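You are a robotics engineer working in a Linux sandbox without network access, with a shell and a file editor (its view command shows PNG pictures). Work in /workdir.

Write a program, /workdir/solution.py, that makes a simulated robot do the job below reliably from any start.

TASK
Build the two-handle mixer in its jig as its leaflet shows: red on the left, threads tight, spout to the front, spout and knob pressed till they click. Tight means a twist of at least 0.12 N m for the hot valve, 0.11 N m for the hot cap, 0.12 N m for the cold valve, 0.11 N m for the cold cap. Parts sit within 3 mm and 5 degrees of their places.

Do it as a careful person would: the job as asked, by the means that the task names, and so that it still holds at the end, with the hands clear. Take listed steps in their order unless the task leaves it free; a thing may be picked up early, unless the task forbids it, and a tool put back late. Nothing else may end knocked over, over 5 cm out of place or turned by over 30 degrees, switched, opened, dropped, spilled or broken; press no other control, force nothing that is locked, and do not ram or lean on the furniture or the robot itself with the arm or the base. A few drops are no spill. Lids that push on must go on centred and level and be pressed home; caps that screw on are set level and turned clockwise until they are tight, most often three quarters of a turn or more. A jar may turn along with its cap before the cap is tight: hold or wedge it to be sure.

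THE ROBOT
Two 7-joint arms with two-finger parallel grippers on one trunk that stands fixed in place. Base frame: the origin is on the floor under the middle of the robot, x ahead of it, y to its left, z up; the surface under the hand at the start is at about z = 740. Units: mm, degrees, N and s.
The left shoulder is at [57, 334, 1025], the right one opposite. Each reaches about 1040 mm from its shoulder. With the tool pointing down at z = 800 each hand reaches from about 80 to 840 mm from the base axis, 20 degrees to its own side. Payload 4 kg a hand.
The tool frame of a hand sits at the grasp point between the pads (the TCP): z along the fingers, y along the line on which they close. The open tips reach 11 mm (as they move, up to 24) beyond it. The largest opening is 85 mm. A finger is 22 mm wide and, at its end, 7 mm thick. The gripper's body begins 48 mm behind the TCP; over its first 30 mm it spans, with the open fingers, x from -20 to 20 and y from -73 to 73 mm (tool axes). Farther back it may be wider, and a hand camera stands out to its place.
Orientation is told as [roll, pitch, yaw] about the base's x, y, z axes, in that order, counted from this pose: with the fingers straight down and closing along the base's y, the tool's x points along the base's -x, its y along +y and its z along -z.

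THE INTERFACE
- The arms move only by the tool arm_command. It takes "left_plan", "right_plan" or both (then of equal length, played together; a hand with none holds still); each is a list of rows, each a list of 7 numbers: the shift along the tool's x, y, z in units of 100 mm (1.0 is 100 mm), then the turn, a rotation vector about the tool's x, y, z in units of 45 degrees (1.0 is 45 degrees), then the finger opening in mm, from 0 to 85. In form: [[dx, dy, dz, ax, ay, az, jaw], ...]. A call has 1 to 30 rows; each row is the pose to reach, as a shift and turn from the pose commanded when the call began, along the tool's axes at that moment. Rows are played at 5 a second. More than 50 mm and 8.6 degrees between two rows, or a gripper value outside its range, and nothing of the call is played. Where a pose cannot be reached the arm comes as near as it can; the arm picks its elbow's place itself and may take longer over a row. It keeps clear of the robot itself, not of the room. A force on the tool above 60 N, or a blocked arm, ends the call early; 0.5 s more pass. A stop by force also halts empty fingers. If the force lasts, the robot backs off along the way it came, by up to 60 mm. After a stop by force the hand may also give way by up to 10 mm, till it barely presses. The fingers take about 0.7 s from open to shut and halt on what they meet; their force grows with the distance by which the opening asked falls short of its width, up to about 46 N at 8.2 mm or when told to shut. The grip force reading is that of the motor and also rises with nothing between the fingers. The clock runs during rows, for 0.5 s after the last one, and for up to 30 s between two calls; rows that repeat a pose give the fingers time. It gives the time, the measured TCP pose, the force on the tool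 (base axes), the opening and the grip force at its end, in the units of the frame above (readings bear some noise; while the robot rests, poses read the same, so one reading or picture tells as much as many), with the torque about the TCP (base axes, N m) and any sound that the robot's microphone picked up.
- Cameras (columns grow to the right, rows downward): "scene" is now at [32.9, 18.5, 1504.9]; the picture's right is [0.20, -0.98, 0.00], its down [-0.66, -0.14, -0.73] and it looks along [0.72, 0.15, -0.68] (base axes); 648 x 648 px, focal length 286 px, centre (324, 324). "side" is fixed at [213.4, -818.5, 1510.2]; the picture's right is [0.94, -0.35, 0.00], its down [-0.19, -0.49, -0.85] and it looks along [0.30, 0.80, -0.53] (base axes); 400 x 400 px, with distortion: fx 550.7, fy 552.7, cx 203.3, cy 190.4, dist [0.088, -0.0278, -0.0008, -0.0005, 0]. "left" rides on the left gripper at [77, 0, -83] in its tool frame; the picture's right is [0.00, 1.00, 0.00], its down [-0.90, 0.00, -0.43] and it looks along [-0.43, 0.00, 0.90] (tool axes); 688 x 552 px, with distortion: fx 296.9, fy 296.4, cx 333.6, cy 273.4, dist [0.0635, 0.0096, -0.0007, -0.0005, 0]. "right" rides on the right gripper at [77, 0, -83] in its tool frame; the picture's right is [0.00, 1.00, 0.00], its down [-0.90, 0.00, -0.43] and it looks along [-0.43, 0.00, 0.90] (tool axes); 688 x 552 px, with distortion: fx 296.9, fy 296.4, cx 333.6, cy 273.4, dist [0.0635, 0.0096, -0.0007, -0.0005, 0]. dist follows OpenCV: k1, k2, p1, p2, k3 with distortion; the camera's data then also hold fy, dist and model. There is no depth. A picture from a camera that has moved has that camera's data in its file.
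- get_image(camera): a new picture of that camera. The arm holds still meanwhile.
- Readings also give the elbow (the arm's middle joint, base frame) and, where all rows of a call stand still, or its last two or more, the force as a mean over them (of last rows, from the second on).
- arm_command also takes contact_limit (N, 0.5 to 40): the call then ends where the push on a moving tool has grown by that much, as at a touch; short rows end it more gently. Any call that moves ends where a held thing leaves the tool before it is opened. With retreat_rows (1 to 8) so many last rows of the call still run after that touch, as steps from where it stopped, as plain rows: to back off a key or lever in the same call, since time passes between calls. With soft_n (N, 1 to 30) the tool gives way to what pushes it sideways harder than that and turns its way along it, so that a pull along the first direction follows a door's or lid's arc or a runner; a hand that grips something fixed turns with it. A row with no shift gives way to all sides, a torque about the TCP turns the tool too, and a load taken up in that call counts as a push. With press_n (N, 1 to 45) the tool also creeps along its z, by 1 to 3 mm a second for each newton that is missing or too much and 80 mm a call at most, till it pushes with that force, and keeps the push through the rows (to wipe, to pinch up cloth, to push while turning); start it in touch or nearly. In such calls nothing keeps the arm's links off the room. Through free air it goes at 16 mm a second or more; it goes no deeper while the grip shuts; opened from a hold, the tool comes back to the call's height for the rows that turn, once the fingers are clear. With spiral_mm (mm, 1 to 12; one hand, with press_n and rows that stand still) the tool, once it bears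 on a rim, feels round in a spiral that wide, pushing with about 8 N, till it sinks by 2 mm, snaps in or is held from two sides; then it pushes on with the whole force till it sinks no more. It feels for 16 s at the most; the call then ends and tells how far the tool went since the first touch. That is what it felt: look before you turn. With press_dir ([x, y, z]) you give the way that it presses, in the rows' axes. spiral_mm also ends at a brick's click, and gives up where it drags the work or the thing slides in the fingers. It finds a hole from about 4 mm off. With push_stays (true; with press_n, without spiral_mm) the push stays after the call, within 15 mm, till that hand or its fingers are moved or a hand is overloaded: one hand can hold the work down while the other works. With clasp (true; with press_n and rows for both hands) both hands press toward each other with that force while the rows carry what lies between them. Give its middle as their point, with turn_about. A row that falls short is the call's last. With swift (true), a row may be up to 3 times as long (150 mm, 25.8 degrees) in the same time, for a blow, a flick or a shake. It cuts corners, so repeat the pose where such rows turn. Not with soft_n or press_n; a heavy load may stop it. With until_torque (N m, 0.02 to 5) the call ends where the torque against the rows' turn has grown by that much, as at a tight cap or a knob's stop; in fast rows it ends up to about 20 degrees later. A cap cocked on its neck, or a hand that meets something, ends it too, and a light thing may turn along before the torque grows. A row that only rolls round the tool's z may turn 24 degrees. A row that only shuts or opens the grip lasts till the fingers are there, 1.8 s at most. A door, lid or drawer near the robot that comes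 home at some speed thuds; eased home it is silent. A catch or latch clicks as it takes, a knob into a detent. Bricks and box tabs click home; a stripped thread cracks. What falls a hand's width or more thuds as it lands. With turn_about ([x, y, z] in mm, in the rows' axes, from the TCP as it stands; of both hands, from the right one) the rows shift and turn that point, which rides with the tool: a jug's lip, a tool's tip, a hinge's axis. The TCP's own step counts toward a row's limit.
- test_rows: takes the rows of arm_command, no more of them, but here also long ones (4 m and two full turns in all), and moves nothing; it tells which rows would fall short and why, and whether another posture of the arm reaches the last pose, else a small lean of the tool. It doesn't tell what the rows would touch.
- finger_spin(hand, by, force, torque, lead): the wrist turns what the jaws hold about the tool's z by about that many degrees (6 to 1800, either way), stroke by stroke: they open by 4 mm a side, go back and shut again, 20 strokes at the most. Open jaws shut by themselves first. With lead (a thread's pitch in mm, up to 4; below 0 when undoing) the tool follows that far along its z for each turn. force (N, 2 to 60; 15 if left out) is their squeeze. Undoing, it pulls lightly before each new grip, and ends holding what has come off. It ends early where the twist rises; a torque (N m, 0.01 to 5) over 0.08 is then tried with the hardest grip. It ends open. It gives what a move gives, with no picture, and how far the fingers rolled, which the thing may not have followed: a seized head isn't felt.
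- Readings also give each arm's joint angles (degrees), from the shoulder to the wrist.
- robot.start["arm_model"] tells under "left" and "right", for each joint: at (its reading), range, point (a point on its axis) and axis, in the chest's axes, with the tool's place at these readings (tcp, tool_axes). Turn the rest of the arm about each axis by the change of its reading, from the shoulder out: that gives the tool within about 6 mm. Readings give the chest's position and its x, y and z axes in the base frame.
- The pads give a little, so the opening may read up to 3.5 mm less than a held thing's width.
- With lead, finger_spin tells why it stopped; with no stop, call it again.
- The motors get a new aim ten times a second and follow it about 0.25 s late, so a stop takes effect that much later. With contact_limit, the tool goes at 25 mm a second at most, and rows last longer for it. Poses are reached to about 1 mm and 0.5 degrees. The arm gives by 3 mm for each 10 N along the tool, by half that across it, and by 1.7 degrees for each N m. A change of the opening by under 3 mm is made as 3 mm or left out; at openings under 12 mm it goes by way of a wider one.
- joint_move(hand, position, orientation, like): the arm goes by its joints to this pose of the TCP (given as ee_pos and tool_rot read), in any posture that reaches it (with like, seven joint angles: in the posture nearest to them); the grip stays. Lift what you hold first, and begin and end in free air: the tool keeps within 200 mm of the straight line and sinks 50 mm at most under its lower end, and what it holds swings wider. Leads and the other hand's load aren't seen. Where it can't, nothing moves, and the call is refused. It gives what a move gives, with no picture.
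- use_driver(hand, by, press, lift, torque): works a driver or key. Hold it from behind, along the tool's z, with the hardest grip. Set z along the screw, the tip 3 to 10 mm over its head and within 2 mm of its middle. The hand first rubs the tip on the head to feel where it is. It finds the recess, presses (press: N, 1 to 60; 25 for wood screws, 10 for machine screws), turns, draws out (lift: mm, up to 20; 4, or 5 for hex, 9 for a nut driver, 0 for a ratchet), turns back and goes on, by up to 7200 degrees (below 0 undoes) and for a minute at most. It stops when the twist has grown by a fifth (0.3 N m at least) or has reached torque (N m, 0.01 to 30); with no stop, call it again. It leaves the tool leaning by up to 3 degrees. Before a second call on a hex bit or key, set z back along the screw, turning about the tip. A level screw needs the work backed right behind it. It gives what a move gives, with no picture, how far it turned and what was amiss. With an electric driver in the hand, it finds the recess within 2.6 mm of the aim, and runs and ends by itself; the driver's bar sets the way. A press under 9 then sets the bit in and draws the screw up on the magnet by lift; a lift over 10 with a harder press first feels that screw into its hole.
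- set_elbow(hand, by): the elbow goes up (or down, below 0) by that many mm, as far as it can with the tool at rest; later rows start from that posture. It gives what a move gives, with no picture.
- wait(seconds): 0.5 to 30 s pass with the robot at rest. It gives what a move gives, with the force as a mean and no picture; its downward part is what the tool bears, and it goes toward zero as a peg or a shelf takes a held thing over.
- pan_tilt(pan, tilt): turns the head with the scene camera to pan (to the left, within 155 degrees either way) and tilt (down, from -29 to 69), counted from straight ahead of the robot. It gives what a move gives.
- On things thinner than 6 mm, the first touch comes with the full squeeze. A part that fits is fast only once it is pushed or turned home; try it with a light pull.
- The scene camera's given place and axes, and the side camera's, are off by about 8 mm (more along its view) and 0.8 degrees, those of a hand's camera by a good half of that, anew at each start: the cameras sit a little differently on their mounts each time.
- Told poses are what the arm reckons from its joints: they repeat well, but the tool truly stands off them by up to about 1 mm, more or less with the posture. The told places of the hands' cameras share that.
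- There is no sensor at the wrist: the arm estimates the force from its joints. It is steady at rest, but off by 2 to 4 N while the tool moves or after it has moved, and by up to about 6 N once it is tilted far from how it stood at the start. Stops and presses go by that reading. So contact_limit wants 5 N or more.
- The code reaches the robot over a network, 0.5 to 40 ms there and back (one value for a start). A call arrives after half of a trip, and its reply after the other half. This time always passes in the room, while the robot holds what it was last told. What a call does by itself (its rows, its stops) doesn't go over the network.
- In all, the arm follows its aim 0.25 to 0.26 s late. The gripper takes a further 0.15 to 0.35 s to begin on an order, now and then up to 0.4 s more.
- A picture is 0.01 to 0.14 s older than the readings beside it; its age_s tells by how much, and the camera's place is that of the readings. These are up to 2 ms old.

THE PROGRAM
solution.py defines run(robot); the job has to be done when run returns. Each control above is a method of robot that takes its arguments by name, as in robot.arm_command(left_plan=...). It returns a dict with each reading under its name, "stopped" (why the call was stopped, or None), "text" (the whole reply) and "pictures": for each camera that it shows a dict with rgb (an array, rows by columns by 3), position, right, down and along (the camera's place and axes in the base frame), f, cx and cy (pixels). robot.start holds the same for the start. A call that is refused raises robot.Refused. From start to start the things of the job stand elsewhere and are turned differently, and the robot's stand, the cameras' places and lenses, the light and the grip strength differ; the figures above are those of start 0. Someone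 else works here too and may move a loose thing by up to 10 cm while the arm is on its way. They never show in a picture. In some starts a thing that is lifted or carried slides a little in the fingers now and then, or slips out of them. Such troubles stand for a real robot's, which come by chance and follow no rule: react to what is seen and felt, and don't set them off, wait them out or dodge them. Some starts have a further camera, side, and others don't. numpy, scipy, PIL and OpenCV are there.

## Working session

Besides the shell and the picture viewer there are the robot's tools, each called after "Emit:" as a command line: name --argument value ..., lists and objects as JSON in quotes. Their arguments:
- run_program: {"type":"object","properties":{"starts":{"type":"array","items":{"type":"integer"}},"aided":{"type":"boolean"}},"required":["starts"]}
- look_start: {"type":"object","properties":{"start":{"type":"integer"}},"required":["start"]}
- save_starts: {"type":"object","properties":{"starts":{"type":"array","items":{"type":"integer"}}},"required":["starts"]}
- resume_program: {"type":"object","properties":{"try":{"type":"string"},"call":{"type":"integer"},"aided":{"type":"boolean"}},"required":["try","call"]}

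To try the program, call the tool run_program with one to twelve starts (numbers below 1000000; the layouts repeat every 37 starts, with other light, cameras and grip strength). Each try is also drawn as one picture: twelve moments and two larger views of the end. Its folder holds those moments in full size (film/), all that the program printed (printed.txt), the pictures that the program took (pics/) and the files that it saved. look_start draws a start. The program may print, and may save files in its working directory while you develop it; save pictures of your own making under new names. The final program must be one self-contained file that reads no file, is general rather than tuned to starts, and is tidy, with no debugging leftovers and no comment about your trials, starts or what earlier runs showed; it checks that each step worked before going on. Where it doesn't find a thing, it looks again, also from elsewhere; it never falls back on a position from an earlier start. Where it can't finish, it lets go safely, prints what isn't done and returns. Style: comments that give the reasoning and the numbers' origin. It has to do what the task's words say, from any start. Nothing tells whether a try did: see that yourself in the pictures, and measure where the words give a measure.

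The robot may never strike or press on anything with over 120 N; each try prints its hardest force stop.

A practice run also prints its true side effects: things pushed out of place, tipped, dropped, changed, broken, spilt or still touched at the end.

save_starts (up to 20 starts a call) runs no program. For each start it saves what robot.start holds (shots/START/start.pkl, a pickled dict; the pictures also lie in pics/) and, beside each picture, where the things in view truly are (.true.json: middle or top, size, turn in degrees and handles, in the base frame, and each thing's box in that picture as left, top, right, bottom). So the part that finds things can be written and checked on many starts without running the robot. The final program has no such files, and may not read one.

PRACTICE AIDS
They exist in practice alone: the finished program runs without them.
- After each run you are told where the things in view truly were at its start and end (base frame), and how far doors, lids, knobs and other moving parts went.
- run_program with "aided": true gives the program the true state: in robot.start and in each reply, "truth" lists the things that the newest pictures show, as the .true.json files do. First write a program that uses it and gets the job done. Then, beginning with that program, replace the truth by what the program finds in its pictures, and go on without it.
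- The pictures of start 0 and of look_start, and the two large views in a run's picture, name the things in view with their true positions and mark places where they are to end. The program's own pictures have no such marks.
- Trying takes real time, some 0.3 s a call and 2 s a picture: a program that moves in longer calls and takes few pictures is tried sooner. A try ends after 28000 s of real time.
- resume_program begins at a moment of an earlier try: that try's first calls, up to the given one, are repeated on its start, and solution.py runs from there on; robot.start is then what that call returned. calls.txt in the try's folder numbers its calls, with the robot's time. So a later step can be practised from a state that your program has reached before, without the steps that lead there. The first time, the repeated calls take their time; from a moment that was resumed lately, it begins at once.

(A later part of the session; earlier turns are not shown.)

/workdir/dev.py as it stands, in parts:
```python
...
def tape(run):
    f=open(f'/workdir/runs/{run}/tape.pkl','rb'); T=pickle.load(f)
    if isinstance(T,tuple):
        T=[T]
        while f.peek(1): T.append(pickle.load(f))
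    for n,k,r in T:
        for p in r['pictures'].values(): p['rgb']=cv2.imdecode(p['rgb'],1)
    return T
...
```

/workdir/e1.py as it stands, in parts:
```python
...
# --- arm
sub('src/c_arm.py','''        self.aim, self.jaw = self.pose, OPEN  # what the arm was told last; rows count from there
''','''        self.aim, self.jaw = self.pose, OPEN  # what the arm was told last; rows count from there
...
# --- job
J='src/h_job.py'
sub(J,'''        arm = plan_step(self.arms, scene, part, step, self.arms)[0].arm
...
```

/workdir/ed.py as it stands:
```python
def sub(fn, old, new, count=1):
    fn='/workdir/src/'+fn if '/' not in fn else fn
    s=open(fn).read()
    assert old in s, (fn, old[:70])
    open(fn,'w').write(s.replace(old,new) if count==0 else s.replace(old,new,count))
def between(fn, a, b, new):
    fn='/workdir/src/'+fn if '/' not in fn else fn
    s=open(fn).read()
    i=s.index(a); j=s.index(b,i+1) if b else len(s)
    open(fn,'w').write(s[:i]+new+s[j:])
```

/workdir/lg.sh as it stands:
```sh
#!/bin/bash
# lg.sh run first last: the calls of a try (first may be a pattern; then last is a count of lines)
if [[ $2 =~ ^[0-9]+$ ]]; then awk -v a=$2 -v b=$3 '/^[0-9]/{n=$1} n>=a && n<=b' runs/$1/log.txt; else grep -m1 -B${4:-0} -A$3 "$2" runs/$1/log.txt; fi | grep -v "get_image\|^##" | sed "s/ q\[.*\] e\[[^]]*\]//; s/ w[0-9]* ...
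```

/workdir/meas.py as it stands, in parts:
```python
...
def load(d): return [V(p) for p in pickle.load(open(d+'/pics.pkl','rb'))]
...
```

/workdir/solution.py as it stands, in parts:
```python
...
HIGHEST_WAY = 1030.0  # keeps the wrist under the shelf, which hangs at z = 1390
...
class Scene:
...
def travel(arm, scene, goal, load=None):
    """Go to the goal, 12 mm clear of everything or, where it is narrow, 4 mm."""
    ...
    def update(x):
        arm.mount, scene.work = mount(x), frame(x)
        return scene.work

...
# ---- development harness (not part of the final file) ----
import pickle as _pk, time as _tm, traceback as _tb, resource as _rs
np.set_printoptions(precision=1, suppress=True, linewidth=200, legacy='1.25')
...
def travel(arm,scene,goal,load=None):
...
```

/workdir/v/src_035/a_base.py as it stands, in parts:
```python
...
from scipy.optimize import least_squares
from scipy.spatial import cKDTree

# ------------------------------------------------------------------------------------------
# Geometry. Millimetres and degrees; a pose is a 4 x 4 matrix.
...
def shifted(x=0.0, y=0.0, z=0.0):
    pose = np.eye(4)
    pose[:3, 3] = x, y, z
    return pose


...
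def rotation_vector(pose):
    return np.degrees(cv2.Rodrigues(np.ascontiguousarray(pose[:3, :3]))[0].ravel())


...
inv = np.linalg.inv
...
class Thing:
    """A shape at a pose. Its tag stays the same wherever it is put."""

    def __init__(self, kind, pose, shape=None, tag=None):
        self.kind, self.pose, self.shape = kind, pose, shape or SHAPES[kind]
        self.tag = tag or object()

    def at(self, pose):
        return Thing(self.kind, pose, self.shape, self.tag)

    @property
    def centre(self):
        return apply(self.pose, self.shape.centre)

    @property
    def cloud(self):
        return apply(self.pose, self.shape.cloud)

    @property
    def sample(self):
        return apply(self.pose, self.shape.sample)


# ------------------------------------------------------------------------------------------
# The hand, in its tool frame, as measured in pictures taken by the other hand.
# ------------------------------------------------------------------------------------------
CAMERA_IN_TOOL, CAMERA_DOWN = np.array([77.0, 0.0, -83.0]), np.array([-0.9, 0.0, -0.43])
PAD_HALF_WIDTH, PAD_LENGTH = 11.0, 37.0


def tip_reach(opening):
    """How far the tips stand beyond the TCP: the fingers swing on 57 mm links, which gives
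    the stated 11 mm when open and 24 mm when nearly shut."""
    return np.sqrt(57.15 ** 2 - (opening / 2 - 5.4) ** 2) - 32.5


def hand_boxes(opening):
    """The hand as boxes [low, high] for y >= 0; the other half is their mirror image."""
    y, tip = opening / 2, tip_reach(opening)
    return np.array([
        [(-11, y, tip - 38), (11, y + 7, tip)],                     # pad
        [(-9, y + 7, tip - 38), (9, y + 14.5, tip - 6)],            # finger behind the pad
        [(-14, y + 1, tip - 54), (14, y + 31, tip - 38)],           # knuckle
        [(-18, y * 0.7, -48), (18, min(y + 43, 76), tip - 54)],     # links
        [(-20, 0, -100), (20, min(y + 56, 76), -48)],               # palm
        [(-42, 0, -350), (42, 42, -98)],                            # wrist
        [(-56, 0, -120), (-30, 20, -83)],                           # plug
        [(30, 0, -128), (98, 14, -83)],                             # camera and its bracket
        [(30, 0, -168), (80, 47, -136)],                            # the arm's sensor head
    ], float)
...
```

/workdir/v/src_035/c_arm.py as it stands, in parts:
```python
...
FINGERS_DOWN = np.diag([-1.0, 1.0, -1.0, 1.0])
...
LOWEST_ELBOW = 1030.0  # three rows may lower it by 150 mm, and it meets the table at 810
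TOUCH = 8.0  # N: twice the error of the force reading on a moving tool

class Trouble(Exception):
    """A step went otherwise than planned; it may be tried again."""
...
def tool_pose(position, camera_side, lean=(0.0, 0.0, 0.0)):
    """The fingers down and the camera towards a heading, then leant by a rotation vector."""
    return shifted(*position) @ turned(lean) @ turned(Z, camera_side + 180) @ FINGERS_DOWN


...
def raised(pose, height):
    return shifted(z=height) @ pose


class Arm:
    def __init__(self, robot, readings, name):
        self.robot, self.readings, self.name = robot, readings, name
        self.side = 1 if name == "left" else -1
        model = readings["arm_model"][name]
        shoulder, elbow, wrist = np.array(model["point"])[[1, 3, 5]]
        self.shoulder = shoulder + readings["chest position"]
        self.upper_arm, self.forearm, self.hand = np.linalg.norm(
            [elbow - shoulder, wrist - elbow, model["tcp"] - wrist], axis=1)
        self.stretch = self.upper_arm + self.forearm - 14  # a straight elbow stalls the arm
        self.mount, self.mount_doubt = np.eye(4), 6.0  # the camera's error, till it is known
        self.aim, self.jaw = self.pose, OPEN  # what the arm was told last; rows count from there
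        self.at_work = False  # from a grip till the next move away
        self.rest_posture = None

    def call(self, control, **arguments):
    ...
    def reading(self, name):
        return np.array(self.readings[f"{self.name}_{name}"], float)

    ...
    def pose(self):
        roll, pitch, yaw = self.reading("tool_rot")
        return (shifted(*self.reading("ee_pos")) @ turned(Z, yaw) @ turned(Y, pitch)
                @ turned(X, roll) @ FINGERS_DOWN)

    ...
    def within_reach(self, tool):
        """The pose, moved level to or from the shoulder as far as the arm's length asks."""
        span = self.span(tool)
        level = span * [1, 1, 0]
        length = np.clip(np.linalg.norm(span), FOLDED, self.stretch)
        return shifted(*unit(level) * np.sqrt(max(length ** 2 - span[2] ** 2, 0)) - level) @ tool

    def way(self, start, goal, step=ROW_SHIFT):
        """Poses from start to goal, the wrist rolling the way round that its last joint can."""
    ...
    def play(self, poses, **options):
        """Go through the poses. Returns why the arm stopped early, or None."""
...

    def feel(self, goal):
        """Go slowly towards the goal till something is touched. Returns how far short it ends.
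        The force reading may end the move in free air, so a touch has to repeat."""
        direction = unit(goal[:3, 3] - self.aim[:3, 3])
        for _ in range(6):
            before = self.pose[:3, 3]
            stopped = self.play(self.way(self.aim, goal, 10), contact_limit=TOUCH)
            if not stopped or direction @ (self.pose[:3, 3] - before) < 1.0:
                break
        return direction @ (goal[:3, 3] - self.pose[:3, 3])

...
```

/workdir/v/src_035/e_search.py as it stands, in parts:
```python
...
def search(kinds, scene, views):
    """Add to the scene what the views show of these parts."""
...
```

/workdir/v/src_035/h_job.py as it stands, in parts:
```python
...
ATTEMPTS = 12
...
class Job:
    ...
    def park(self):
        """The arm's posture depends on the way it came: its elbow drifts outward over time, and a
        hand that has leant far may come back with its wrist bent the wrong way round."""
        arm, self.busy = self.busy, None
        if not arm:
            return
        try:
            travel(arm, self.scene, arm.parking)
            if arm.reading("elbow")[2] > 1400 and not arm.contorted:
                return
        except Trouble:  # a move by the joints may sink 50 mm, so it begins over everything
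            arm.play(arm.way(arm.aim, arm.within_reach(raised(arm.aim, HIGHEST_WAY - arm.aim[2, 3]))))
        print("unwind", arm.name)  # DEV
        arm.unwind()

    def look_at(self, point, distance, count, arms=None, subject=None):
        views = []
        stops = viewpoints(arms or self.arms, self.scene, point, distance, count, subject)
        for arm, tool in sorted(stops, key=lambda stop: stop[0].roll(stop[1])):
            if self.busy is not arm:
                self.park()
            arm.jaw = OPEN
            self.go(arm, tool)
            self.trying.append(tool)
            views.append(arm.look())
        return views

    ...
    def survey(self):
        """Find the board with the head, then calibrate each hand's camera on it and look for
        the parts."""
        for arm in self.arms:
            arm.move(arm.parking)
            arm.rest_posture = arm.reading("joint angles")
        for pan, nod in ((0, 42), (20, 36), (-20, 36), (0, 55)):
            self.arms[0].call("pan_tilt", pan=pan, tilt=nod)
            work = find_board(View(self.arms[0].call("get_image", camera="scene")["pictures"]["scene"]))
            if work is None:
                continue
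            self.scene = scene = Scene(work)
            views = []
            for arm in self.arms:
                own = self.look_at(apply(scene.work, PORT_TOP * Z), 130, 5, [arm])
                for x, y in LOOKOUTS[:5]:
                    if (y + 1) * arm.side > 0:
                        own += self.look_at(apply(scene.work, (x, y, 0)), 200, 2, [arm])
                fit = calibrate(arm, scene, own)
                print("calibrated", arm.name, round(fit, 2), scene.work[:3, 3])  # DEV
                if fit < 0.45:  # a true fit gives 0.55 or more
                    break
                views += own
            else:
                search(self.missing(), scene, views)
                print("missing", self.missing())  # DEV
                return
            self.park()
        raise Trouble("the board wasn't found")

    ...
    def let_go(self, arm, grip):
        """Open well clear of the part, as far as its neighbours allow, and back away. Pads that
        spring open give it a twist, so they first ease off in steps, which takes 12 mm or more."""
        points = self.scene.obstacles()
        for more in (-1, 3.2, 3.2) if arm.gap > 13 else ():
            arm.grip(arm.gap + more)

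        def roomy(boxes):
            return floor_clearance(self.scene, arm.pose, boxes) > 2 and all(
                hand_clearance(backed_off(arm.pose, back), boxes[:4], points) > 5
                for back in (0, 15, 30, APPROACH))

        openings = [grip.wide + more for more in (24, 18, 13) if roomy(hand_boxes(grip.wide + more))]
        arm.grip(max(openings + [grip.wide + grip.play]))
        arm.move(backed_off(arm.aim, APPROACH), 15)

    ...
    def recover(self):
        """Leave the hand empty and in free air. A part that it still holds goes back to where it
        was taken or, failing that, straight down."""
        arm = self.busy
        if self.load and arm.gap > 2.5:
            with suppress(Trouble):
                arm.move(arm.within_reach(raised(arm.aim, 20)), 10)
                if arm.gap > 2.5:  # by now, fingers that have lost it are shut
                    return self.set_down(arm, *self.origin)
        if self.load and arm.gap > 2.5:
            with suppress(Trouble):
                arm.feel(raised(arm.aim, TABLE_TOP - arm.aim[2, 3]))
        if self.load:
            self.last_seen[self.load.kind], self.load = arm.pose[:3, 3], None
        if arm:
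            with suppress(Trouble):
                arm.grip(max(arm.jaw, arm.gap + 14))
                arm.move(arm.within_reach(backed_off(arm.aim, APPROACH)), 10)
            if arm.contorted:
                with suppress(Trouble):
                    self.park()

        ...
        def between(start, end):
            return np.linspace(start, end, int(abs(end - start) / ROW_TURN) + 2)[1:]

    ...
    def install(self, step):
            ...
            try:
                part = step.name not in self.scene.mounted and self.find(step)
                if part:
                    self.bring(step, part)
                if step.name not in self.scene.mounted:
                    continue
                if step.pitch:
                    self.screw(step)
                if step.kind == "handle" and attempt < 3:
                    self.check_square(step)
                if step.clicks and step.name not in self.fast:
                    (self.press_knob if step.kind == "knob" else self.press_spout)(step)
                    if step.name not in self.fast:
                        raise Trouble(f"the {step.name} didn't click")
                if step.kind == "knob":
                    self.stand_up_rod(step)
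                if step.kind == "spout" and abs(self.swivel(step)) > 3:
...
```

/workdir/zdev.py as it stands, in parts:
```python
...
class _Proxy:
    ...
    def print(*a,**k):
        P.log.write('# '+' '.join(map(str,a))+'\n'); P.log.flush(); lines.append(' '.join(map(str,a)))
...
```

```bash
cd /workdir; cat > t70.py <<'EOF'
import glob,re,numpy as np
Q=[];P=[]
for d in sorted(glob.glob('runs/03[346]_start*')):
    if d.endswith(('036_start34','036_start29','036_start33')): continue
    L=open(d+'/log.txt').read().splitlines()
    for i,l in enumerate(L):
        m=re.match(r'(\d+) \S+ \S+ ([LR]) (\w+) .*?\[([-\d.]+),([-\d.]+),([-\d.]+)\] \[.* q\[(.*?)\]',l)
        if m:
            q=list(map(int,m[7].split(','))); Q.append(q)
            if abs(float(m[4])-340)<4 and abs(abs(float(m[5]))-430)<4: P.append(q)
            if m[3]=='joint':
                pm=re.search(r'q\[(.*?)\]',L[i-2]); print(d[5:],m[1],m[2],pm and pm[1],'->',m[7])
Q=np.array(Q);P=np.array(P)
for A in (Q,P):
    print(len(A))
    for p in (0,0.2,2,50,98,99.8,100): print(p,np.percentile(A,p,axis=0).round())
EOF
python t70.py
```

```text
033_start1 306 R -87,32,-96,114,33,73,-21 -> -39,3,-20,114,1,62,18
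033_start1 651 L -88,28,-93,114,30,70,-16 -> -26,3,-6,115,0,62,19
033_start1 720 R -86,34,-98,113,35,76,-25 -> -40,3,-22,114,2,62,18
033_start8 111 L 59,5,85,116,175,-63,-152 -> -18,3,2,115,0,62,20
034_start10 78 L -87,31,-96,114,32,73,-20 -> -58,5,-40,114,4,63,16
034_start18 448 R -85,37,-100,114,37,77,-28 -> -59,5,-42,114,4,63,16
034_start24 79 L -85,35,-98,113,36,76,-25 -> -20,3,0,115,0,62,20
034_start4 339 L -85,36,-100,114,36,76,-27 -> -35,3,-16,114,1,63,19
036_start26 223 L -86,34,-98,114,35,74,-23 -> -27,3,-8,115,1,62,19
036_start27 578 L 87,-30,80,117,31,72,-19 -> 7,2,28,116,-1,62,22
11490
0 [ -89.  -30. -100.   22.  -82. -101. -167.]
0.2 [ -87.    2.  -84.   26.  -64.  -86. -158.]
2 [ -40.    3.  -65.   30.  -47.  -48. -138.]
50 [ 16.  54. -11.  60.   9.  69.   0.]
98 [ 60.  74.  56. 120.  65.  90. 133.]
99.8 [ 85.  87.  73. 129. 121.  98. 151.]
100 [105.  94.  89. 131. 175. 109. 160.]
486
0 [ -89.  -30. -100.  113.   -4.  -63. -152.]
0.2 [ -89.  -16. -100.  113.   -4.   58.  -32.]
2 [-88.   2. -92. 114.  -2.  62. -16.]
50 [-22.   3.  -2. 115.   0.  62.  20.]
98 [ 34.  27.  57. 116.  29.  70.  23.]
99.8 [ 81.  36.  88. 117.  41.  76.  28.]
100 [ 87.  37.  89. 117. 175.  77.  28.]
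```

```bash
cd /workdir; cat > /tmp/p.py <<'EOF'
from ed import *
sub('src/a_base.py','''from scipy.spatial import cKDTree
''','''from scipy.spatial import cKDTree
from scipy.spatial.transform import Rotation
''')
sub('src/c_arm.py','''TOUCH = 8.0''','''# The joints at the parking place, with the whole arm in one upright plane.
REST_POSTURE = np.array([-19, 2.5, 0, 115, 0, 62.5, 20])
TOUCH = 8.0''')
sub('src/c_arm.py','''        model = readings["arm_model"][name]
''','''        self.model = model = readings["arm_model"][name]
''')
sub('src/c_arm.py','''        self.rest_posture = None
''','''        self.parking = tool_pose((340, 430 * self.side, 990), 0)  # out of the other arm's way
''')
between('src/c_arm.py','''    @property
    def parking(self):''','''    def feel(self, goal):''','''    @property
    def contorted(self):
        """Whether the shoulder or the wrist is bent backward, or the forearm is turned over."""
        _, shoulder, _, _, forearm, wrist, _ = self.reading("joint angles")
        return shoulder < -10 or wrist < 0 or abs(forearm) > 100

    @property
    def parked(self):
        """The upper arm stands upright there, so joints 1 and 3 are free to turn against each
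        other; by 50 degrees that does no harm."""
        return (np.linalg.norm((self.pose - self.parking)[:3, 3]) < 30
                and np.abs(self.reading("joint angles") - REST_POSTURE).max() < 50)

    def tool_at(self, joints):
        """The tool's pose at these joint angles, by the arm's model."""
        model = self.model
        chest, tool = shifted(*self.readings["chest position"]), shifted(*model["tcp"])
        tool[:3, :3] = np.transpose(model["tool_axes"])
        turns = map(turned_about, model["point"], model["axis"], joints - model["at"])
        return np.linalg.multi_dot([chest, *turns, tool])

    def unwind(self):
        """Go by the joints into the rest posture, no lower than the parking place. The robot
        refuses a move that swings the tool far, so this is done by bits of different sizes."""
        for most in (60, 60, 60, 360, 30, 30) * 3:
            if self.parked:
                return
            joints = self.reading("joint angles")
            joints += (REST_POSTURE - joints) * min(most / np.abs(REST_POSTURE - joints).max(), 1)
            tool = self.tool_at(joints)
            tool[2, 3] = max(tool[2, 3], self.parking[2, 3])
            turn = Rotation.from_matrix((tool @ FINGERS_DOWN)[:3, :3]).as_euler("xyz", degrees=True)
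            with suppress(Trouble):
                self.call("joint_move", hand=self.name, position=tool[:3, 3].tolist(),
                          orientation=turn.tolist(), like=joints.tolist())
            self.aim = self.pose
        raise Trouble(f"the {self.name} arm can't get back to its parking place")

''')
between('src/h_job.py','''        arm, self.busy = self.busy, None
        if not arm:''','''    def look_at(self, point''','''        arm = self.busy
        if not arm:
            return
        try:
            travel(arm, self.scene, arm.parking)
        except Trouble:  # a move by the joints may sink 50 mm, so it begins over everything
            arm.play(arm.way(arm.aim, arm.within_reach(raised(arm.aim, HIGHEST_WAY - arm.aim[2, 3]))))
        if not arm.parked: print("unwind", arm.name)  # DEV
        arm.unwind()
        self.busy = None

''')
sub('src/h_job.py','''            arm.rest_posture = arm.reading("joint angles")
''','''            arm.unwind()
''')
EOF
python /tmp/p.py; cat > ex6.py <<'EOF'


def run(robot):
    import pickle
    np.set_printoptions(precision=0,suppress=True,legacy='1.25',linewidth=200)
    st=pickle.load(open('/workdir/runs/036_start34/tape.pkl','rb'))[2]
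    rd=dict(st); rd.update(robot.start)
    arms=[Arm(robot,rd,n) for n in('left','right')]
    call=Arm.call
    def c(self,control,**k):
        try: r=call(self,control,**k)
        except Trouble as t: print('   refused',np.array(k.get('like'))); raise
        if control=='joint_move': print('  ',self.name[0],np.array(k['like']),'->',self.reading('joint angles'),self.pose[:3,3],'t',r['time_s'],r['stopped'])
        return r
    Arm.call=c
    arm=arms[0]
    print('fk',arm.tool_at(arm.reading('joint angles'))[:3,3]-arm.pose[:3,3],rotation_vector(inv(arm.tool_at(arm.reading('joint angles')))@arm.pose))
    print('fk',arms[1].tool_at(REST_POSTURE)[:3,3],arms[0].tool_at(REST_POSTURE)[:3,3])
    arm.play(arm.way(arm.aim, arm.within_reach(raised(arm.aim, HIGHEST_WAY - arm.aim[2, 3]))))
    arm.unwind(); print('parked',arm.parked)
    global REST_POSTURE
    rest=REST_POSTURE
    for arm,odd in ((arms[0],[58,5,85,117,174,-63,-150]),(arms[1],[58,5,85,117,174,-63,-150]),(arms[1],[49,40,112,117,142,-83,-105]),(arms[0],[112,-70,50,117,51,112,-64]),(arms[1],[-87,32,-96,114,33,73,-21])):
        REST_POSTURE=np.array(odd,float); pk=Arm.parked
        Arm.parked=property(lambda s:np.abs(s.reading("joint angles") - REST_POSTURE).max() < 20)
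        print('contort',odd)
        with suppress(Trouble): arm.unwind()
        Arm.parked=pk; REST_POSTURE=rest
        print('unwind'); arm.unwind(); print('parked',arm.parked)
EOF
sed -i 's/^    import pickle$/    import pickle\n    global REST_POSTURE/; 0,/^    rest=REST_POSTURE/{/^    global REST_POSTURE$/!b}' ex6.py; python - <<'EOF'
s=open('/workdir/ex6.py').read()
s=s.replace("    global REST_POSTURE\n    rest=","    rest=")
open('/workdir/ex6.py','w').write(s)
EOF
cat src/[a-h]_*.py ex6.py > solution.py; python -c "
import solution"
```

```text
(no output)
```

Emit:
resume_program --try "036_start34" --call 84 --aided true

```text
start 34: the program ran to its end; ended at 305 s after 30 calls; force stops 0; side effects: none; picture: runs/037_start34/film.png
truly, at the start (base frame, mm): bell shroud middle [571.0, 290.0, 769.0], turned -82.0 degrees; cross handle middle [699.0, 231.0, 760.0], turned 5.0 degrees; bell shroud middle [585.0, -165.0, 769.0], turned -90.0 degrees; cross handle middle [690.0, -150.0, 760.0], turned 127.0 degrees; spout ring middle [686.0, 363.0, 758.0], turned -47.0 degrees; waste rod middle [780.0, -100.0, 797.0], turned -90.0 degrees; hot valve middle [515.0, 165.0, 751.0], turned -162.0 degrees; hot cap middle [614.0, 404.0, 747.0], turned -30.0 degrees; cold valve middle [585.0, -90.0, 784.0], turned -90.0 degrees; cold cap middle [585.0, -240.0, 757.0], turned -90.0 degrees; swan spout middle [790.0, 236.0, 834.0], turned -180.0 degrees; rod knob middle [680.0, -210.0, 760.0], turned -90.0 degrees; tap body middle [657.0, 50.0, 793.0], turned -90.0 degrees; tap board middle [690.0, 50.0, 763.0], turned -90.0 degrees
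truly, at the end (base frame, mm): bell shroud middle [571.0, 290.0, 769.0], turned -81.0 degrees; cross handle middle [699.0, 231.0, 760.0], turned 5.0 degrees; bell shroud middle [585.0, -165.0, 769.0], turned -90.0 degrees; cross handle middle [690.0, -150.0, 760.0], turned 127.0 degrees; spout ring middle [686.0, 363.0, 758.0], turned -47.0 degrees; waste rod middle [780.0, -100.0, 797.0], turned -90.0 degrees; hot valve middle [650.0, 101.0, 846.0], turned 174.0 degrees; hot cap middle [614.0, 404.0, 747.0], turned -30.0 degrees; cold valve middle [585.0, -90.0, 784.0], turned -90.0 degrees; cold cap middle [585.0, -240.0, 757.0], turned -90.0 degrees; swan spout middle [790.0, 236.0, 834.0], turned -180.0 degrees; rod knob middle [680.0, -210.0, 760.0], turned -90.0 degrees
] [341. 426. 991.] t 240.8 None
parked True
contort [58, 5, 85, 117, 174, -63, -150]
   r [ -0.   4.  22. 115.  61.  19. -40.] -> [ -6.   4.  15. 115.  62.  20. -40.] [ 527. -609. 1110.] t 244.6 None
   r [ 28.   4.  52. 116. 122. -24. -99.] -> [ 25.   4.  49. 116. 122. -23. -99.] [ 582. -436. 1091.] t 248.5 None
   r [  58.    5.   85.  117.  174.  -63. -150.] -> [  60.    6.   87.  117.  174.  -63. -149.] [ 337. -429.  990.] t 251.8 None
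unwind
   r [ 32.   4.  57. 116. 114. -20. -91.] -> [ 36.   5.  61. 116. 112. -20. -90.] [ 595. -453. 1110.] t 255.6 None
   r [  7.   4.  28. 116.  52.  24. -31.] -> [ 12.   3.  34. 116.  53.  23. -31.] [ 502. -608. 1091.] t 259.4 None
   r [-19.   2.   0. 115.   0.  62.  20.] -> [-18.   2.   1. 115.  -0.  62.  20.] [ 342. -425.  990.] t 262.7 None
parked True
contort [49, 40, 112, 117, 142, -83, -105]
   r [ 10.  18.  47. 116.  58.   2. -32.] -> [ 10.  18.  48. 116.  53.   2. -26.] [ 533. -673. 1042.] t 266.4 None
   r [ 36.  33.  91. 117. 113. -55. -79.] -> [ 36.  32.  90. 116. 114. -54. -81.] [ 514. -505.  990.] t 270.1 None
   r [  49.   40.  112.  117.  142.  -83. -105.] -> [  49.   40.  112.  117.  142.  -83. -105.] [ 343. -425.  990.] t 272.4 None
unwind
   r [ 21.  24.  66. 116.  84. -23. -54.] -> [ 18.  23.  62. 116.  84. -21. -53.] [ 581. -616. 1037.] t 276.2 None
   r [ -8.   8.  18. 115.  24.  39.  -1.] -> [ -8.   8.  18. 115.  25.  38.  -2.] [ 414. -588.  993.] t 280.0 None
   r [-19.   2.   0. 115.   0.  62.  20.] -> [ -8.   2.  11. 115.  -0.  63.  21.] [ 342. -425.  991.] t 281.9 None
parked True
contort [112, -70, 50, 117, 51, 112, -64]
   l [ 46. -32.  27. 116.  24.  86. -20.] -> [ 48. -33.  27. 116.  25.  86. -21.] [ 255.  406. 1099.] t 285.4 None
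   l [108. -68.  49. 117.  49. 110. -61.] -> [105. -65.  51. 117.  49. 106. -57.] [ 328.  433. 1002.] t 288.6 None
unwind
   l [ 45. -32.  26. 116.  25.  85. -20.] -> [ 46. -33.  27. 116.  26.  86. -21.] [ 260.  412. 1102.] t 291.9 None
   l [-14.  -0.   2. 115.   2.  64.  17.] -> [ -8.  -1.   8. 115.   2.  64.  16.] [ 336.  417. 1005.] t 295.3 None
parked True
contort [-87, 32, -96, 114, 33, 73, -21]
   r [-52.  19. -49. 114.  18.  68.  -3.] -> [-53.  13. -47. 109.  13.  76.   4.] [ 312. -420.  990.] t 298.6 None
   r [-87.  32. -96. 114.  33.  73. -21.] -> [-88.  30. -95. 113.  31.  72. -19.] [ 337. -432.  990.] t 301.4 None
unwind
   r [-44.  13. -35. 114.  11.  66.   6.] -> [-44.   9. -34. 110.   9.  73.   9.] [ 320. -420.  990.] t 304.9 None
parked True
```

```bash
cd /workdir; head -12 runs/037_start34/printed.txt; grep -n "measure .* handle" runs/036_start25/log.txt runs/036_start28/log.txt runs/036_start31/log.txt runs/036_start29/log.txt | cut -c1-130; ./lg.sh 036_start25 "plan hot handle True" 18;  ./lg.sh 036_start31 "plan hot handle True" 18
```

```text
fk [ 0. -1.  0.] [-0.  0. -0.]
fk [ 342. -426.  991.] [342. 425. 991.]
   l [  29.   51.   83.   99.   76.  -62. -116.] -> [  28.   48.   78.   98.   79.  -58. -115.] [ 738.  457. 1029.] t 210.1 None
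   l [  7.  27.  43. 106.  44.  -4. -55.] -> [  6.  27.  43. 106.  42.  -4. -52.] [ 636.  669. 1051.] t 213.9 None
   l [-15.   7.   7. 113.   7.  51.   8.] -> [ -9.   6.  13. 112.   6.  53.   9.] [394. 495. 990.] t 217.7 None
   l [-19.   2.   0. 115.   0.  62.  20.] -> [ -9.   2.  11. 116.  -0.  62.  20.] [341. 425. 991.] t 219.1 None
parked True
contort [58, 5, 85, 117, 174, -63, -150]
   l [ 14.   3.  36. 116.  60.  19. -38.] -> [  5.   3.  26. 116.  61.  20. -40.] [ 525.  604. 1114.] t 222.8 None
   l [ 33.   4.  57. 116. 121. -24. -98.] -> [ 27.   4.  51. 116. 122. -23. -99.] [ 582.  434. 1096.] t 226.6 None
   l [  58.    5.   85.  117.  174.  -63. -150.] -> [  59.    6.   87.  117.  173.  -64. -149.] [338. 429. 991.] t 229.9 None
unwind
runs/036_start25/log.txt:280:# measure hot handle -1.4 0.36 off [ 0. -0.] yaw 80.8 [698.4 100. ]
runs/036_start25/log.txt:307:# measure hot handle -0.9 0.49 off [ 0. -0.] yaw -3.0 [699.2 100.1]
runs/036_start25/log.txt:312:# measure hot handle 0.7 0.46 off [0.1 0. ] yaw -1.8 [698.8  99.9]
runs/036_start25/log.txt:356:# measure cold handle -0.1 0.58 off [-0. -0.] yaw -3.0 [698.6  98.1]
runs/036_start25/log.txt:385:# measure cold handle -0.5 0.54 off [ 0. -0.] yaw 1.7 [699.1  99.8]
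runs/036_start25/log.txt:756:# measure hot handle -0.6 0.33 off [ 0. -0.] yaw -1.4 [698.5 100.1]
runs/036_start25/log.txt:757:# measure cold handle -1.3 0.39 off [-0. -0.] yaw 1.2 [698.5 100.1]
runs/036_start28/log.txt:262:# measure hot handle -0.1 0.48 off [-0. -0.] yaw 2.9 [650.5 101.1]
runs/036_start28/log.txt:267:# measure hot handle 0.2 0.43 off [0. 0.] yaw -0.5 [650.6 101. ]
runs/036_start28/log.txt:294:# measure cold handle 0.4 0.53 off [ 0. -0.] yaw -1.6 [649.4  99.1]
runs/036_start28/log.txt:323:# measure cold handle 0.3 0.46 off [-0. -0.] yaw 5.2 [650.5 100.8]
runs/036_start28/log.txt:328:# measure cold handle -0.4 0.5 off [-0.1 -0. ] yaw 2.1 [650.3 100.8]
runs/036_start28/log.txt:712:# measure hot handle 0.3 0.37 off [ 0. -0.] yaw 1.7 [650.2 101. ]
runs/036_start28/log.txt:713:# measure cold handle -1.1 0.4 off [-0. -0.] yaw 4.1 [650.2 101. ]
runs/036_start31/log.txt:265:# measure hot handle 0.3 0.55 off [-0. -0.] yaw -2.8 [599.5  50.5]
runs/036_start31/log.txt:293:# measure hot handle 0.9 0.55 off [-0.1  0. ] yaw -1.6 [599.6  50.5]
runs/036_start31/log.txt:318:# measure cold handle 1.0 0.46 off [-0. -0.] yaw -0.1 [600.4  50.2]
runs/036_start31/log.txt:346:# measure cold handle 0.7 0.43 off [-0.  0.] yaw -1.8 [600.3  49.7]
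runs/036_start31/log.txt:675:# measure hot handle -0.9 0.42 off [0. 0.] yaw -1.8 [599.4  50.9]
runs/036_start31/log.txt:676:# measure cold handle -0.4 0.5 off [-0.  0.] yaw 0.2 [599.4  50.9]
runs/036_start29/log.txt:346:# measure hot handle -2.4 0.53 off [ 0. -0.] yaw 1.7 [699.4  -0.4]
runs/036_start29/log.txt:371:# measure cold handle 0.3 0.37 off [-0.1  0. ] yaw 1.3 [700.1  -0.5]
runs/036_start29/log.txt:401:# measure cold handle 0.1 0.52 off [0.1 0. ] yaw -0.6 [699.3  -1. ]
runs/036_start29/log.txt:736:# measure hot handle -0.2 0.44 off [ 0. -0.] yaw -0.3 [700.2  -0.6]
runs/036_start29/log.txt:737:# measure cold handle -0.4 0.43 off [ 0. -0.] yaw 1.3 [700.2  -0.6]
# plan hot handle True left 3.5 [754.2 290.4 760.7] 0 lean 15 15
219 L c11 [738.0,288.8,815.6] [0.0,14.8,-176.0] F[0.3,1.5,-0.2] T-0.16 g48.4 
# before 0.49 [ 0. -0.5 -0.5]
221 L c1 [742.7,289.5,799.4] [0.1,14.9,-175.8] F[1.3,0.6,1.3] T-0.14 g48.4 
222 L c3 feel [748.5,289.4,777.9] [0.1,14.8,-175.8] F[-0.7,-0.2,1.1] T0.06 g48.4 
223 L c1 [748.2,289.4,779.9] [0.1,14.9,-175.4] F[0.9,-1.0,4.7] T0.04 g32.5 
224 L c3 [748.3,289.7,813.2] [0.1,14.8,-175.4] F[0.5,0.1,1.2] T-0.17 g32.5 
225 L c13 [695.1,154.8,914.3] [0.0,15.0,135.2] F[-0.3,1.0,-1.6] T0.06 g32.5 
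227 L c1 [695.2,154.0,912.0] [0.0,15.0,135.2] F[-0.4,0.8,-0.4] T0.12 g32.5 
228 L c4 feel [695.7,154.9,888.7] [-0.1,14.9,135.2] F[-0.1,0.8,1.1] T0.07 g32.5 ['row 4 : touch
229 L c2 feel [695.6,154.8,888.7] [-0.6,15.1,135.2] F[2.9,0.6,0.9] T0.04 g32.5 ['row 2 : touch
# lower 12.9
230 L c1 [695.0,155.0,888.9] [-0.2,14.7,134.9] F[0.8,1.4,0.0] T0.03 g33.3 
231 L c1 [695.0,154.9,888.9] [-0.1,14.7,135.0] F[0.5,-0.4,0.0] T-0.05 g33.6 
232 L c1 [694.9,155.0,889.1] [0.3,15.0,135.1] F[0.8,2.5,0.4] T-0.14 g33.6 
233 L c1 [694.0,154.1,888.2] [0.2,15.1,134.9] F[1.0,0.7,0.1] T-0.09 g64.7 
234 L c3 [687.3,162.2,927.6] [0.1,15.2,135.0] F[0.0,0.7,-1.3] T-0.11 g64.7 
# plan hot handle True left 2.4 [624.8 210.4 760.5] 0 lean 0 0
209 L c2 [625.0,210.3,816.5] [0.1,-0.1,-134.6] F[-1.1,0.5,0.9] T-0.07 g48.5 
# before 0.56 [-0.1 0. -0.1]
211 L c1 [624.7,210.4,798.2] [0.1,-0.1,-134.1] F[-1.4,0.8,-0.3] T0.04 g48.5 
212 L c3 feel [624.6,210.7,776.6] [0.1,0.0,-134.1] F[-0.6,-0.7,-0.6] T0.21 g48.5 
213 L c1 [624.5,210.4,776.7] [0.2,-0.1,-134.1] F[-0.2,-1.3,0.1] T0.16 g32.6 
214 L c3 [624.6,210.5,811.5] [0.1,0.0,-134.1] F[-1.1,-0.1,-1.2] T-0.22 g32.6 
215 L c17 [600.0,100.4,910.7] [-0.2,-0.1,135.2] F[-0.4,1.2,-2.0] T0.2 g32.6 
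217 L c1 [600.1,101.6,909.4] [-0.2,-0.1,134.7] F[-1.2,-0.2,-1.0] T0.18 g32.6 
218 L c4 feel [600.0,101.3,872.9] [-0.2,-0.1,134.7] F[-1.6,1.8,4.2] T0.1 g32.6 
# lower 0.6
219 L c1 [600.6,101.4,873.2] [-0.2,-0.2,134.7] F[-0.9,0.9,-0.8] T0.02 g32.6 
220 L c1 [600.6,101.5,872.8] [0.2,0.2,134.7] F[-0.1,0.3,0.1] T-0.01 g32.9 
221 L c1 [600.6,101.2,872.3] [0.2,0.2,134.7] F[-0.1,-0.1,-1.1] T0.0 g36.3 
222 L c1 [601.8,102.8,873.1] [0.0,0.1,134.8] F[1.1,3.3,-0.6] T-0.07 g38.9 
223 L c1 [600.6,100.9,873.3] [0.0,0.2,134.7] F[-1.1,2.1,-0.2] T0.02 g64.8 
224 L c3 [600.5,100.7,913.1] [0.0,0.2,134.8] F[-0.8,0.7,-0.6] T-0.13 g64.8 
```

```bash
cd /workdir; cat > /tmp/p.py <<'EOF'
from ed import *
sub('src/h_job.py','for more in (-1, 3.2, 3.2) if arm.gap > 13 else ():','for more in (-1, 3.6, 3.6) if arm.gap > 13 else ():')
sub('src/h_job.py','''        spring open give it a twist, so they first ease off in steps, which takes 12 mm or more."""''','''        spring open give it a twist, so they first ease off in steps. The gripper makes no step
        under 3 mm, and none at an opening under 12."""''')
sub('src/h_job.py','step.kind == "handle" and attempt < 3','step.kind == "handle" and attempt < ATTEMPTS / 2')
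EOF
python /tmp/p.py; cat > final.sh <<'EOF'
#!/bin/bash
cat src/[a-h]_*.py | grep -v "# DEV$" > final.py
python -c "import ast;ast.parse(open('final.py').read())"
EOF
chmod +x final.sh; ./final.sh; awk 'length>100{print FILENAME": "FNR": "length}' src/*.py | wc -l; awk 'length>100 && !/# DEV$/{print FILENAME":"FNR": "$0}' src/*.py; cat > unused.py <<'EOF'
import ast,collections,re
src=open('final.py').read(); t=ast.parse(src)
words=collections.Counter(n.id if isinstance(n,ast.Name) else n.attr for n in ast.walk(t) if isinstance(n,(ast.Name,ast.Attribute)) and isinstance(n.ctx,ast.Load))
kw=collections.Counter(k.arg for n in ast.walk(t) if isinstance(n,ast.Call) for k in n.keywords)
for n in ast.walk(t):
    if isinstance(n,(ast.FunctionDef,ast.ClassDef)) and not words[n.name] and not n.name.startswith('__'): print('unused def',n.name)
    if isinstance(n,ast.Attribute) and isinstance(n.ctx,ast.Store) and not words[n.attr]: print('unused attr',n.attr,n.lineno)
    if isinstance(n,(ast.Import,ast.ImportFrom)):
        for a in n.names:
            if not words[a.asname or a.name]: print('unused import',a.name)
for n in t.body:
    if isinstance(n,ast.Assign):
        for x in ast.walk(n):
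            if isinstance(x,ast.Name) and isinstance(x.ctx,ast.Store) and not words[x.id]: print('unused global',x.id)
calls=collections.defaultdict(list)
for n in ast.walk(t):
    if isinstance(n,ast.Call): calls[getattr(n.func,'id',getattr(n.func,'attr',None))].append(n)
for f in ast.walk(t):
    if isinstance(f,ast.FunctionDef):
        L={n.id for n in ast.walk(f) if isinstance(n,ast.Name) and isinstance(n.ctx,ast.Load)}
        S={n.id for n in ast.walk(f) if isinstance(n,ast.Name) and isinstance(n.ctx,ast.Store)}|{a.arg for a in f.args.args}
        if S-L-{'_','self'}: print(f.name,'unused local',S-L-{'_','self'})
        args=[a.arg for a in f.args.args if a.arg!='self']
        for i,a in enumerate(args):
            if i>=len(args)-len(f.args.defaults) and f.name!='__init__':
                if not any(len(c.args)>i or any(k.arg==a for k in c.keywords) or any(isinstance(x,ast.Starred) for x in c.args) for c in calls[f.name]): print(f.name,'default never overridden',a)
EOF
python unused.py; grep -n -i -E "trial|\bstarts?\b|\bruns?\b|\btries\b" final.py | grep -E '"""|#' | cut -c1-150
```

```text
35
src/a_base.py:259: ROD_PROFILE = [(0, 0), (2.5, 0), (2.5, 81), (5, 81), (5, 85), (2.5, 85), (2.5, 94), (1.5, 95), (0, 95)]
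src/b_vision.py:295:     return shape.edge_points[drawn], shape.edge_steps[drawn], shape.points[faces], shape.paint[faces]
src/b_vision.py:309:         points, ways, faces, paint = map(np.array, zip(*(sketch(shape, tuple(eye)) for eye in eyes)))
src/c_arm.py:103:             return along * out + np.sqrt(self.upper_arm ** 2 - along ** 2) * unit(side - side @ out * out)
src/c_arm.py:148:             stopped = reply["stopped"] or ("out of reach" if "out of reach" in reply["text"] else None)
src/c_arm.py:179:         poses = [pose for leg in itertools.pairwise(poses) for pose in self.way(*leg, ROW_SHIFT + 5)]
src/d_scene.py:167:                     tool = backed_off(tool_pose(point, heading(-back) + roll, tip), distance + farther)
src/e_search.py:44:                       for spin in spins(kind, PERIOD.get(kind, 0) if abs(lie[2, 2]) > 0.9 else 360)])
src/e_search.py:145:             rough += [(scores[k], Thing(kind, poses[k], shape), near) for k in np.argsort(-scores)[:3]]
src/e_search.py:157:                 thing = best_fit(thing, [way @ shifted(z=slid) for way in ways for slid in range(-9, 10)],
src/e_search.py:164:             tipped = [raised(turned_about(thing.centre, apply(turned(Z, side), X), 14) @ thing.pose, 2)
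src/f_plan.py:207:                      for (take_cost, take), (put_cost, put) in itertools.product(good_takes, good_puts)]
src/f_plan.py:226:         lacking = max(scene.floor(point) + 4.7 - point[2], 0)  # the very tips have to nip a thin part
src/f_plan.py:228:         for flip, slant in itertools.product((1, -1), (*range(-24, 25, 8), 32, -32, 45, -45, 60, -60)):
src/f_plan.py:237:     carries = [shifted(*spot) @ turned(Z, turn) @ lie for spot in spots for turn in range(0, 360, 30)]
src/f_plan.py:250:                 puts = usable(ranked, lambda carry: crowding(scene, points, carry @ tool, grip, LIFT), 0)
src/g_steps.py:44:     turns = {"handle": range(45, 360, 90), "ring": range(0, 360, 5)}.get(step.kind, range(0, 360, 10))
src/g_steps.py:135:             tools.append(shifted(*top - corners[corners[:, 2] < corners[:, 2].min() + 0.1].mean(0)) @ tool)
src/g_steps.py:154:             cost += sum(strain(arm, pose @ grasp, 1) + crowding(scene, points, pose @ grasp, grip, 1)
src/h_job.py:49:             arm.play(arm.way(arm.aim, arm.within_reach(raised(arm.aim, HIGHEST_WAY - arm.aim[2, 3]))))
src/h_job.py:80:             work = find_board(View(self.arms[0].call("get_image", camera="scene")["pictures"]["scene"]))
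src/h_job.py:113:         """The part for the step. One that isn't known is sought where it was last, then all over."""
src/h_job.py:122:             views = views[-5:] + self.look_at(place, 190, count, None, Thing("ring", shifted(*place)))
src/h_job.py:125:                 if len(near) > 1 and likeness(refine(thing, near), near, scene.things()) < LIKELY / 2:
src/h_job.py:156:         part = best_fit(part, poses, views, others, spread=(play, play, rise, 2 * play, 2 * play, 5))
src/h_job.py:164:             part, height, score = self.on_seat(step, views, np.arange(0, step.entry - step.home + 3, 3))
src/h_job.py:256:         openings = [grip.wide + more for more in (24, 18, 13) if roomy(hand_boxes(grip.wide + more))]
src/h_job.py:294:         if x > 70 and arm.effort(via) < np.inf and room_gauge(self.scene, arm.gap, self.load)(via) > 10:
src/h_job.py:404:             stopped = arm.play([tool(turn, total + turn) for turn in between(start, end)], **options)
unused global PAD_LENGTH
refine default never overridden axes
best_fit default never overridden most
792:        """Poses from start to goal, the wrist rolling the way round that its last joint can."""
1233:    """A trial of the ways in which the part may rest at this place of the work frame: on the
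1310:    """The part fitted to the few places where it matches best, with its score there. A trial is
1774:    as a multiple of so many degrees. The stroke may begin at any of the start turns."""
2277:            # the last turn runs its course. The pads slip at about 0.3 N m: well over what is
2354:        """Held from above at the start of its bend, the spout follows the hand's turn and is
```

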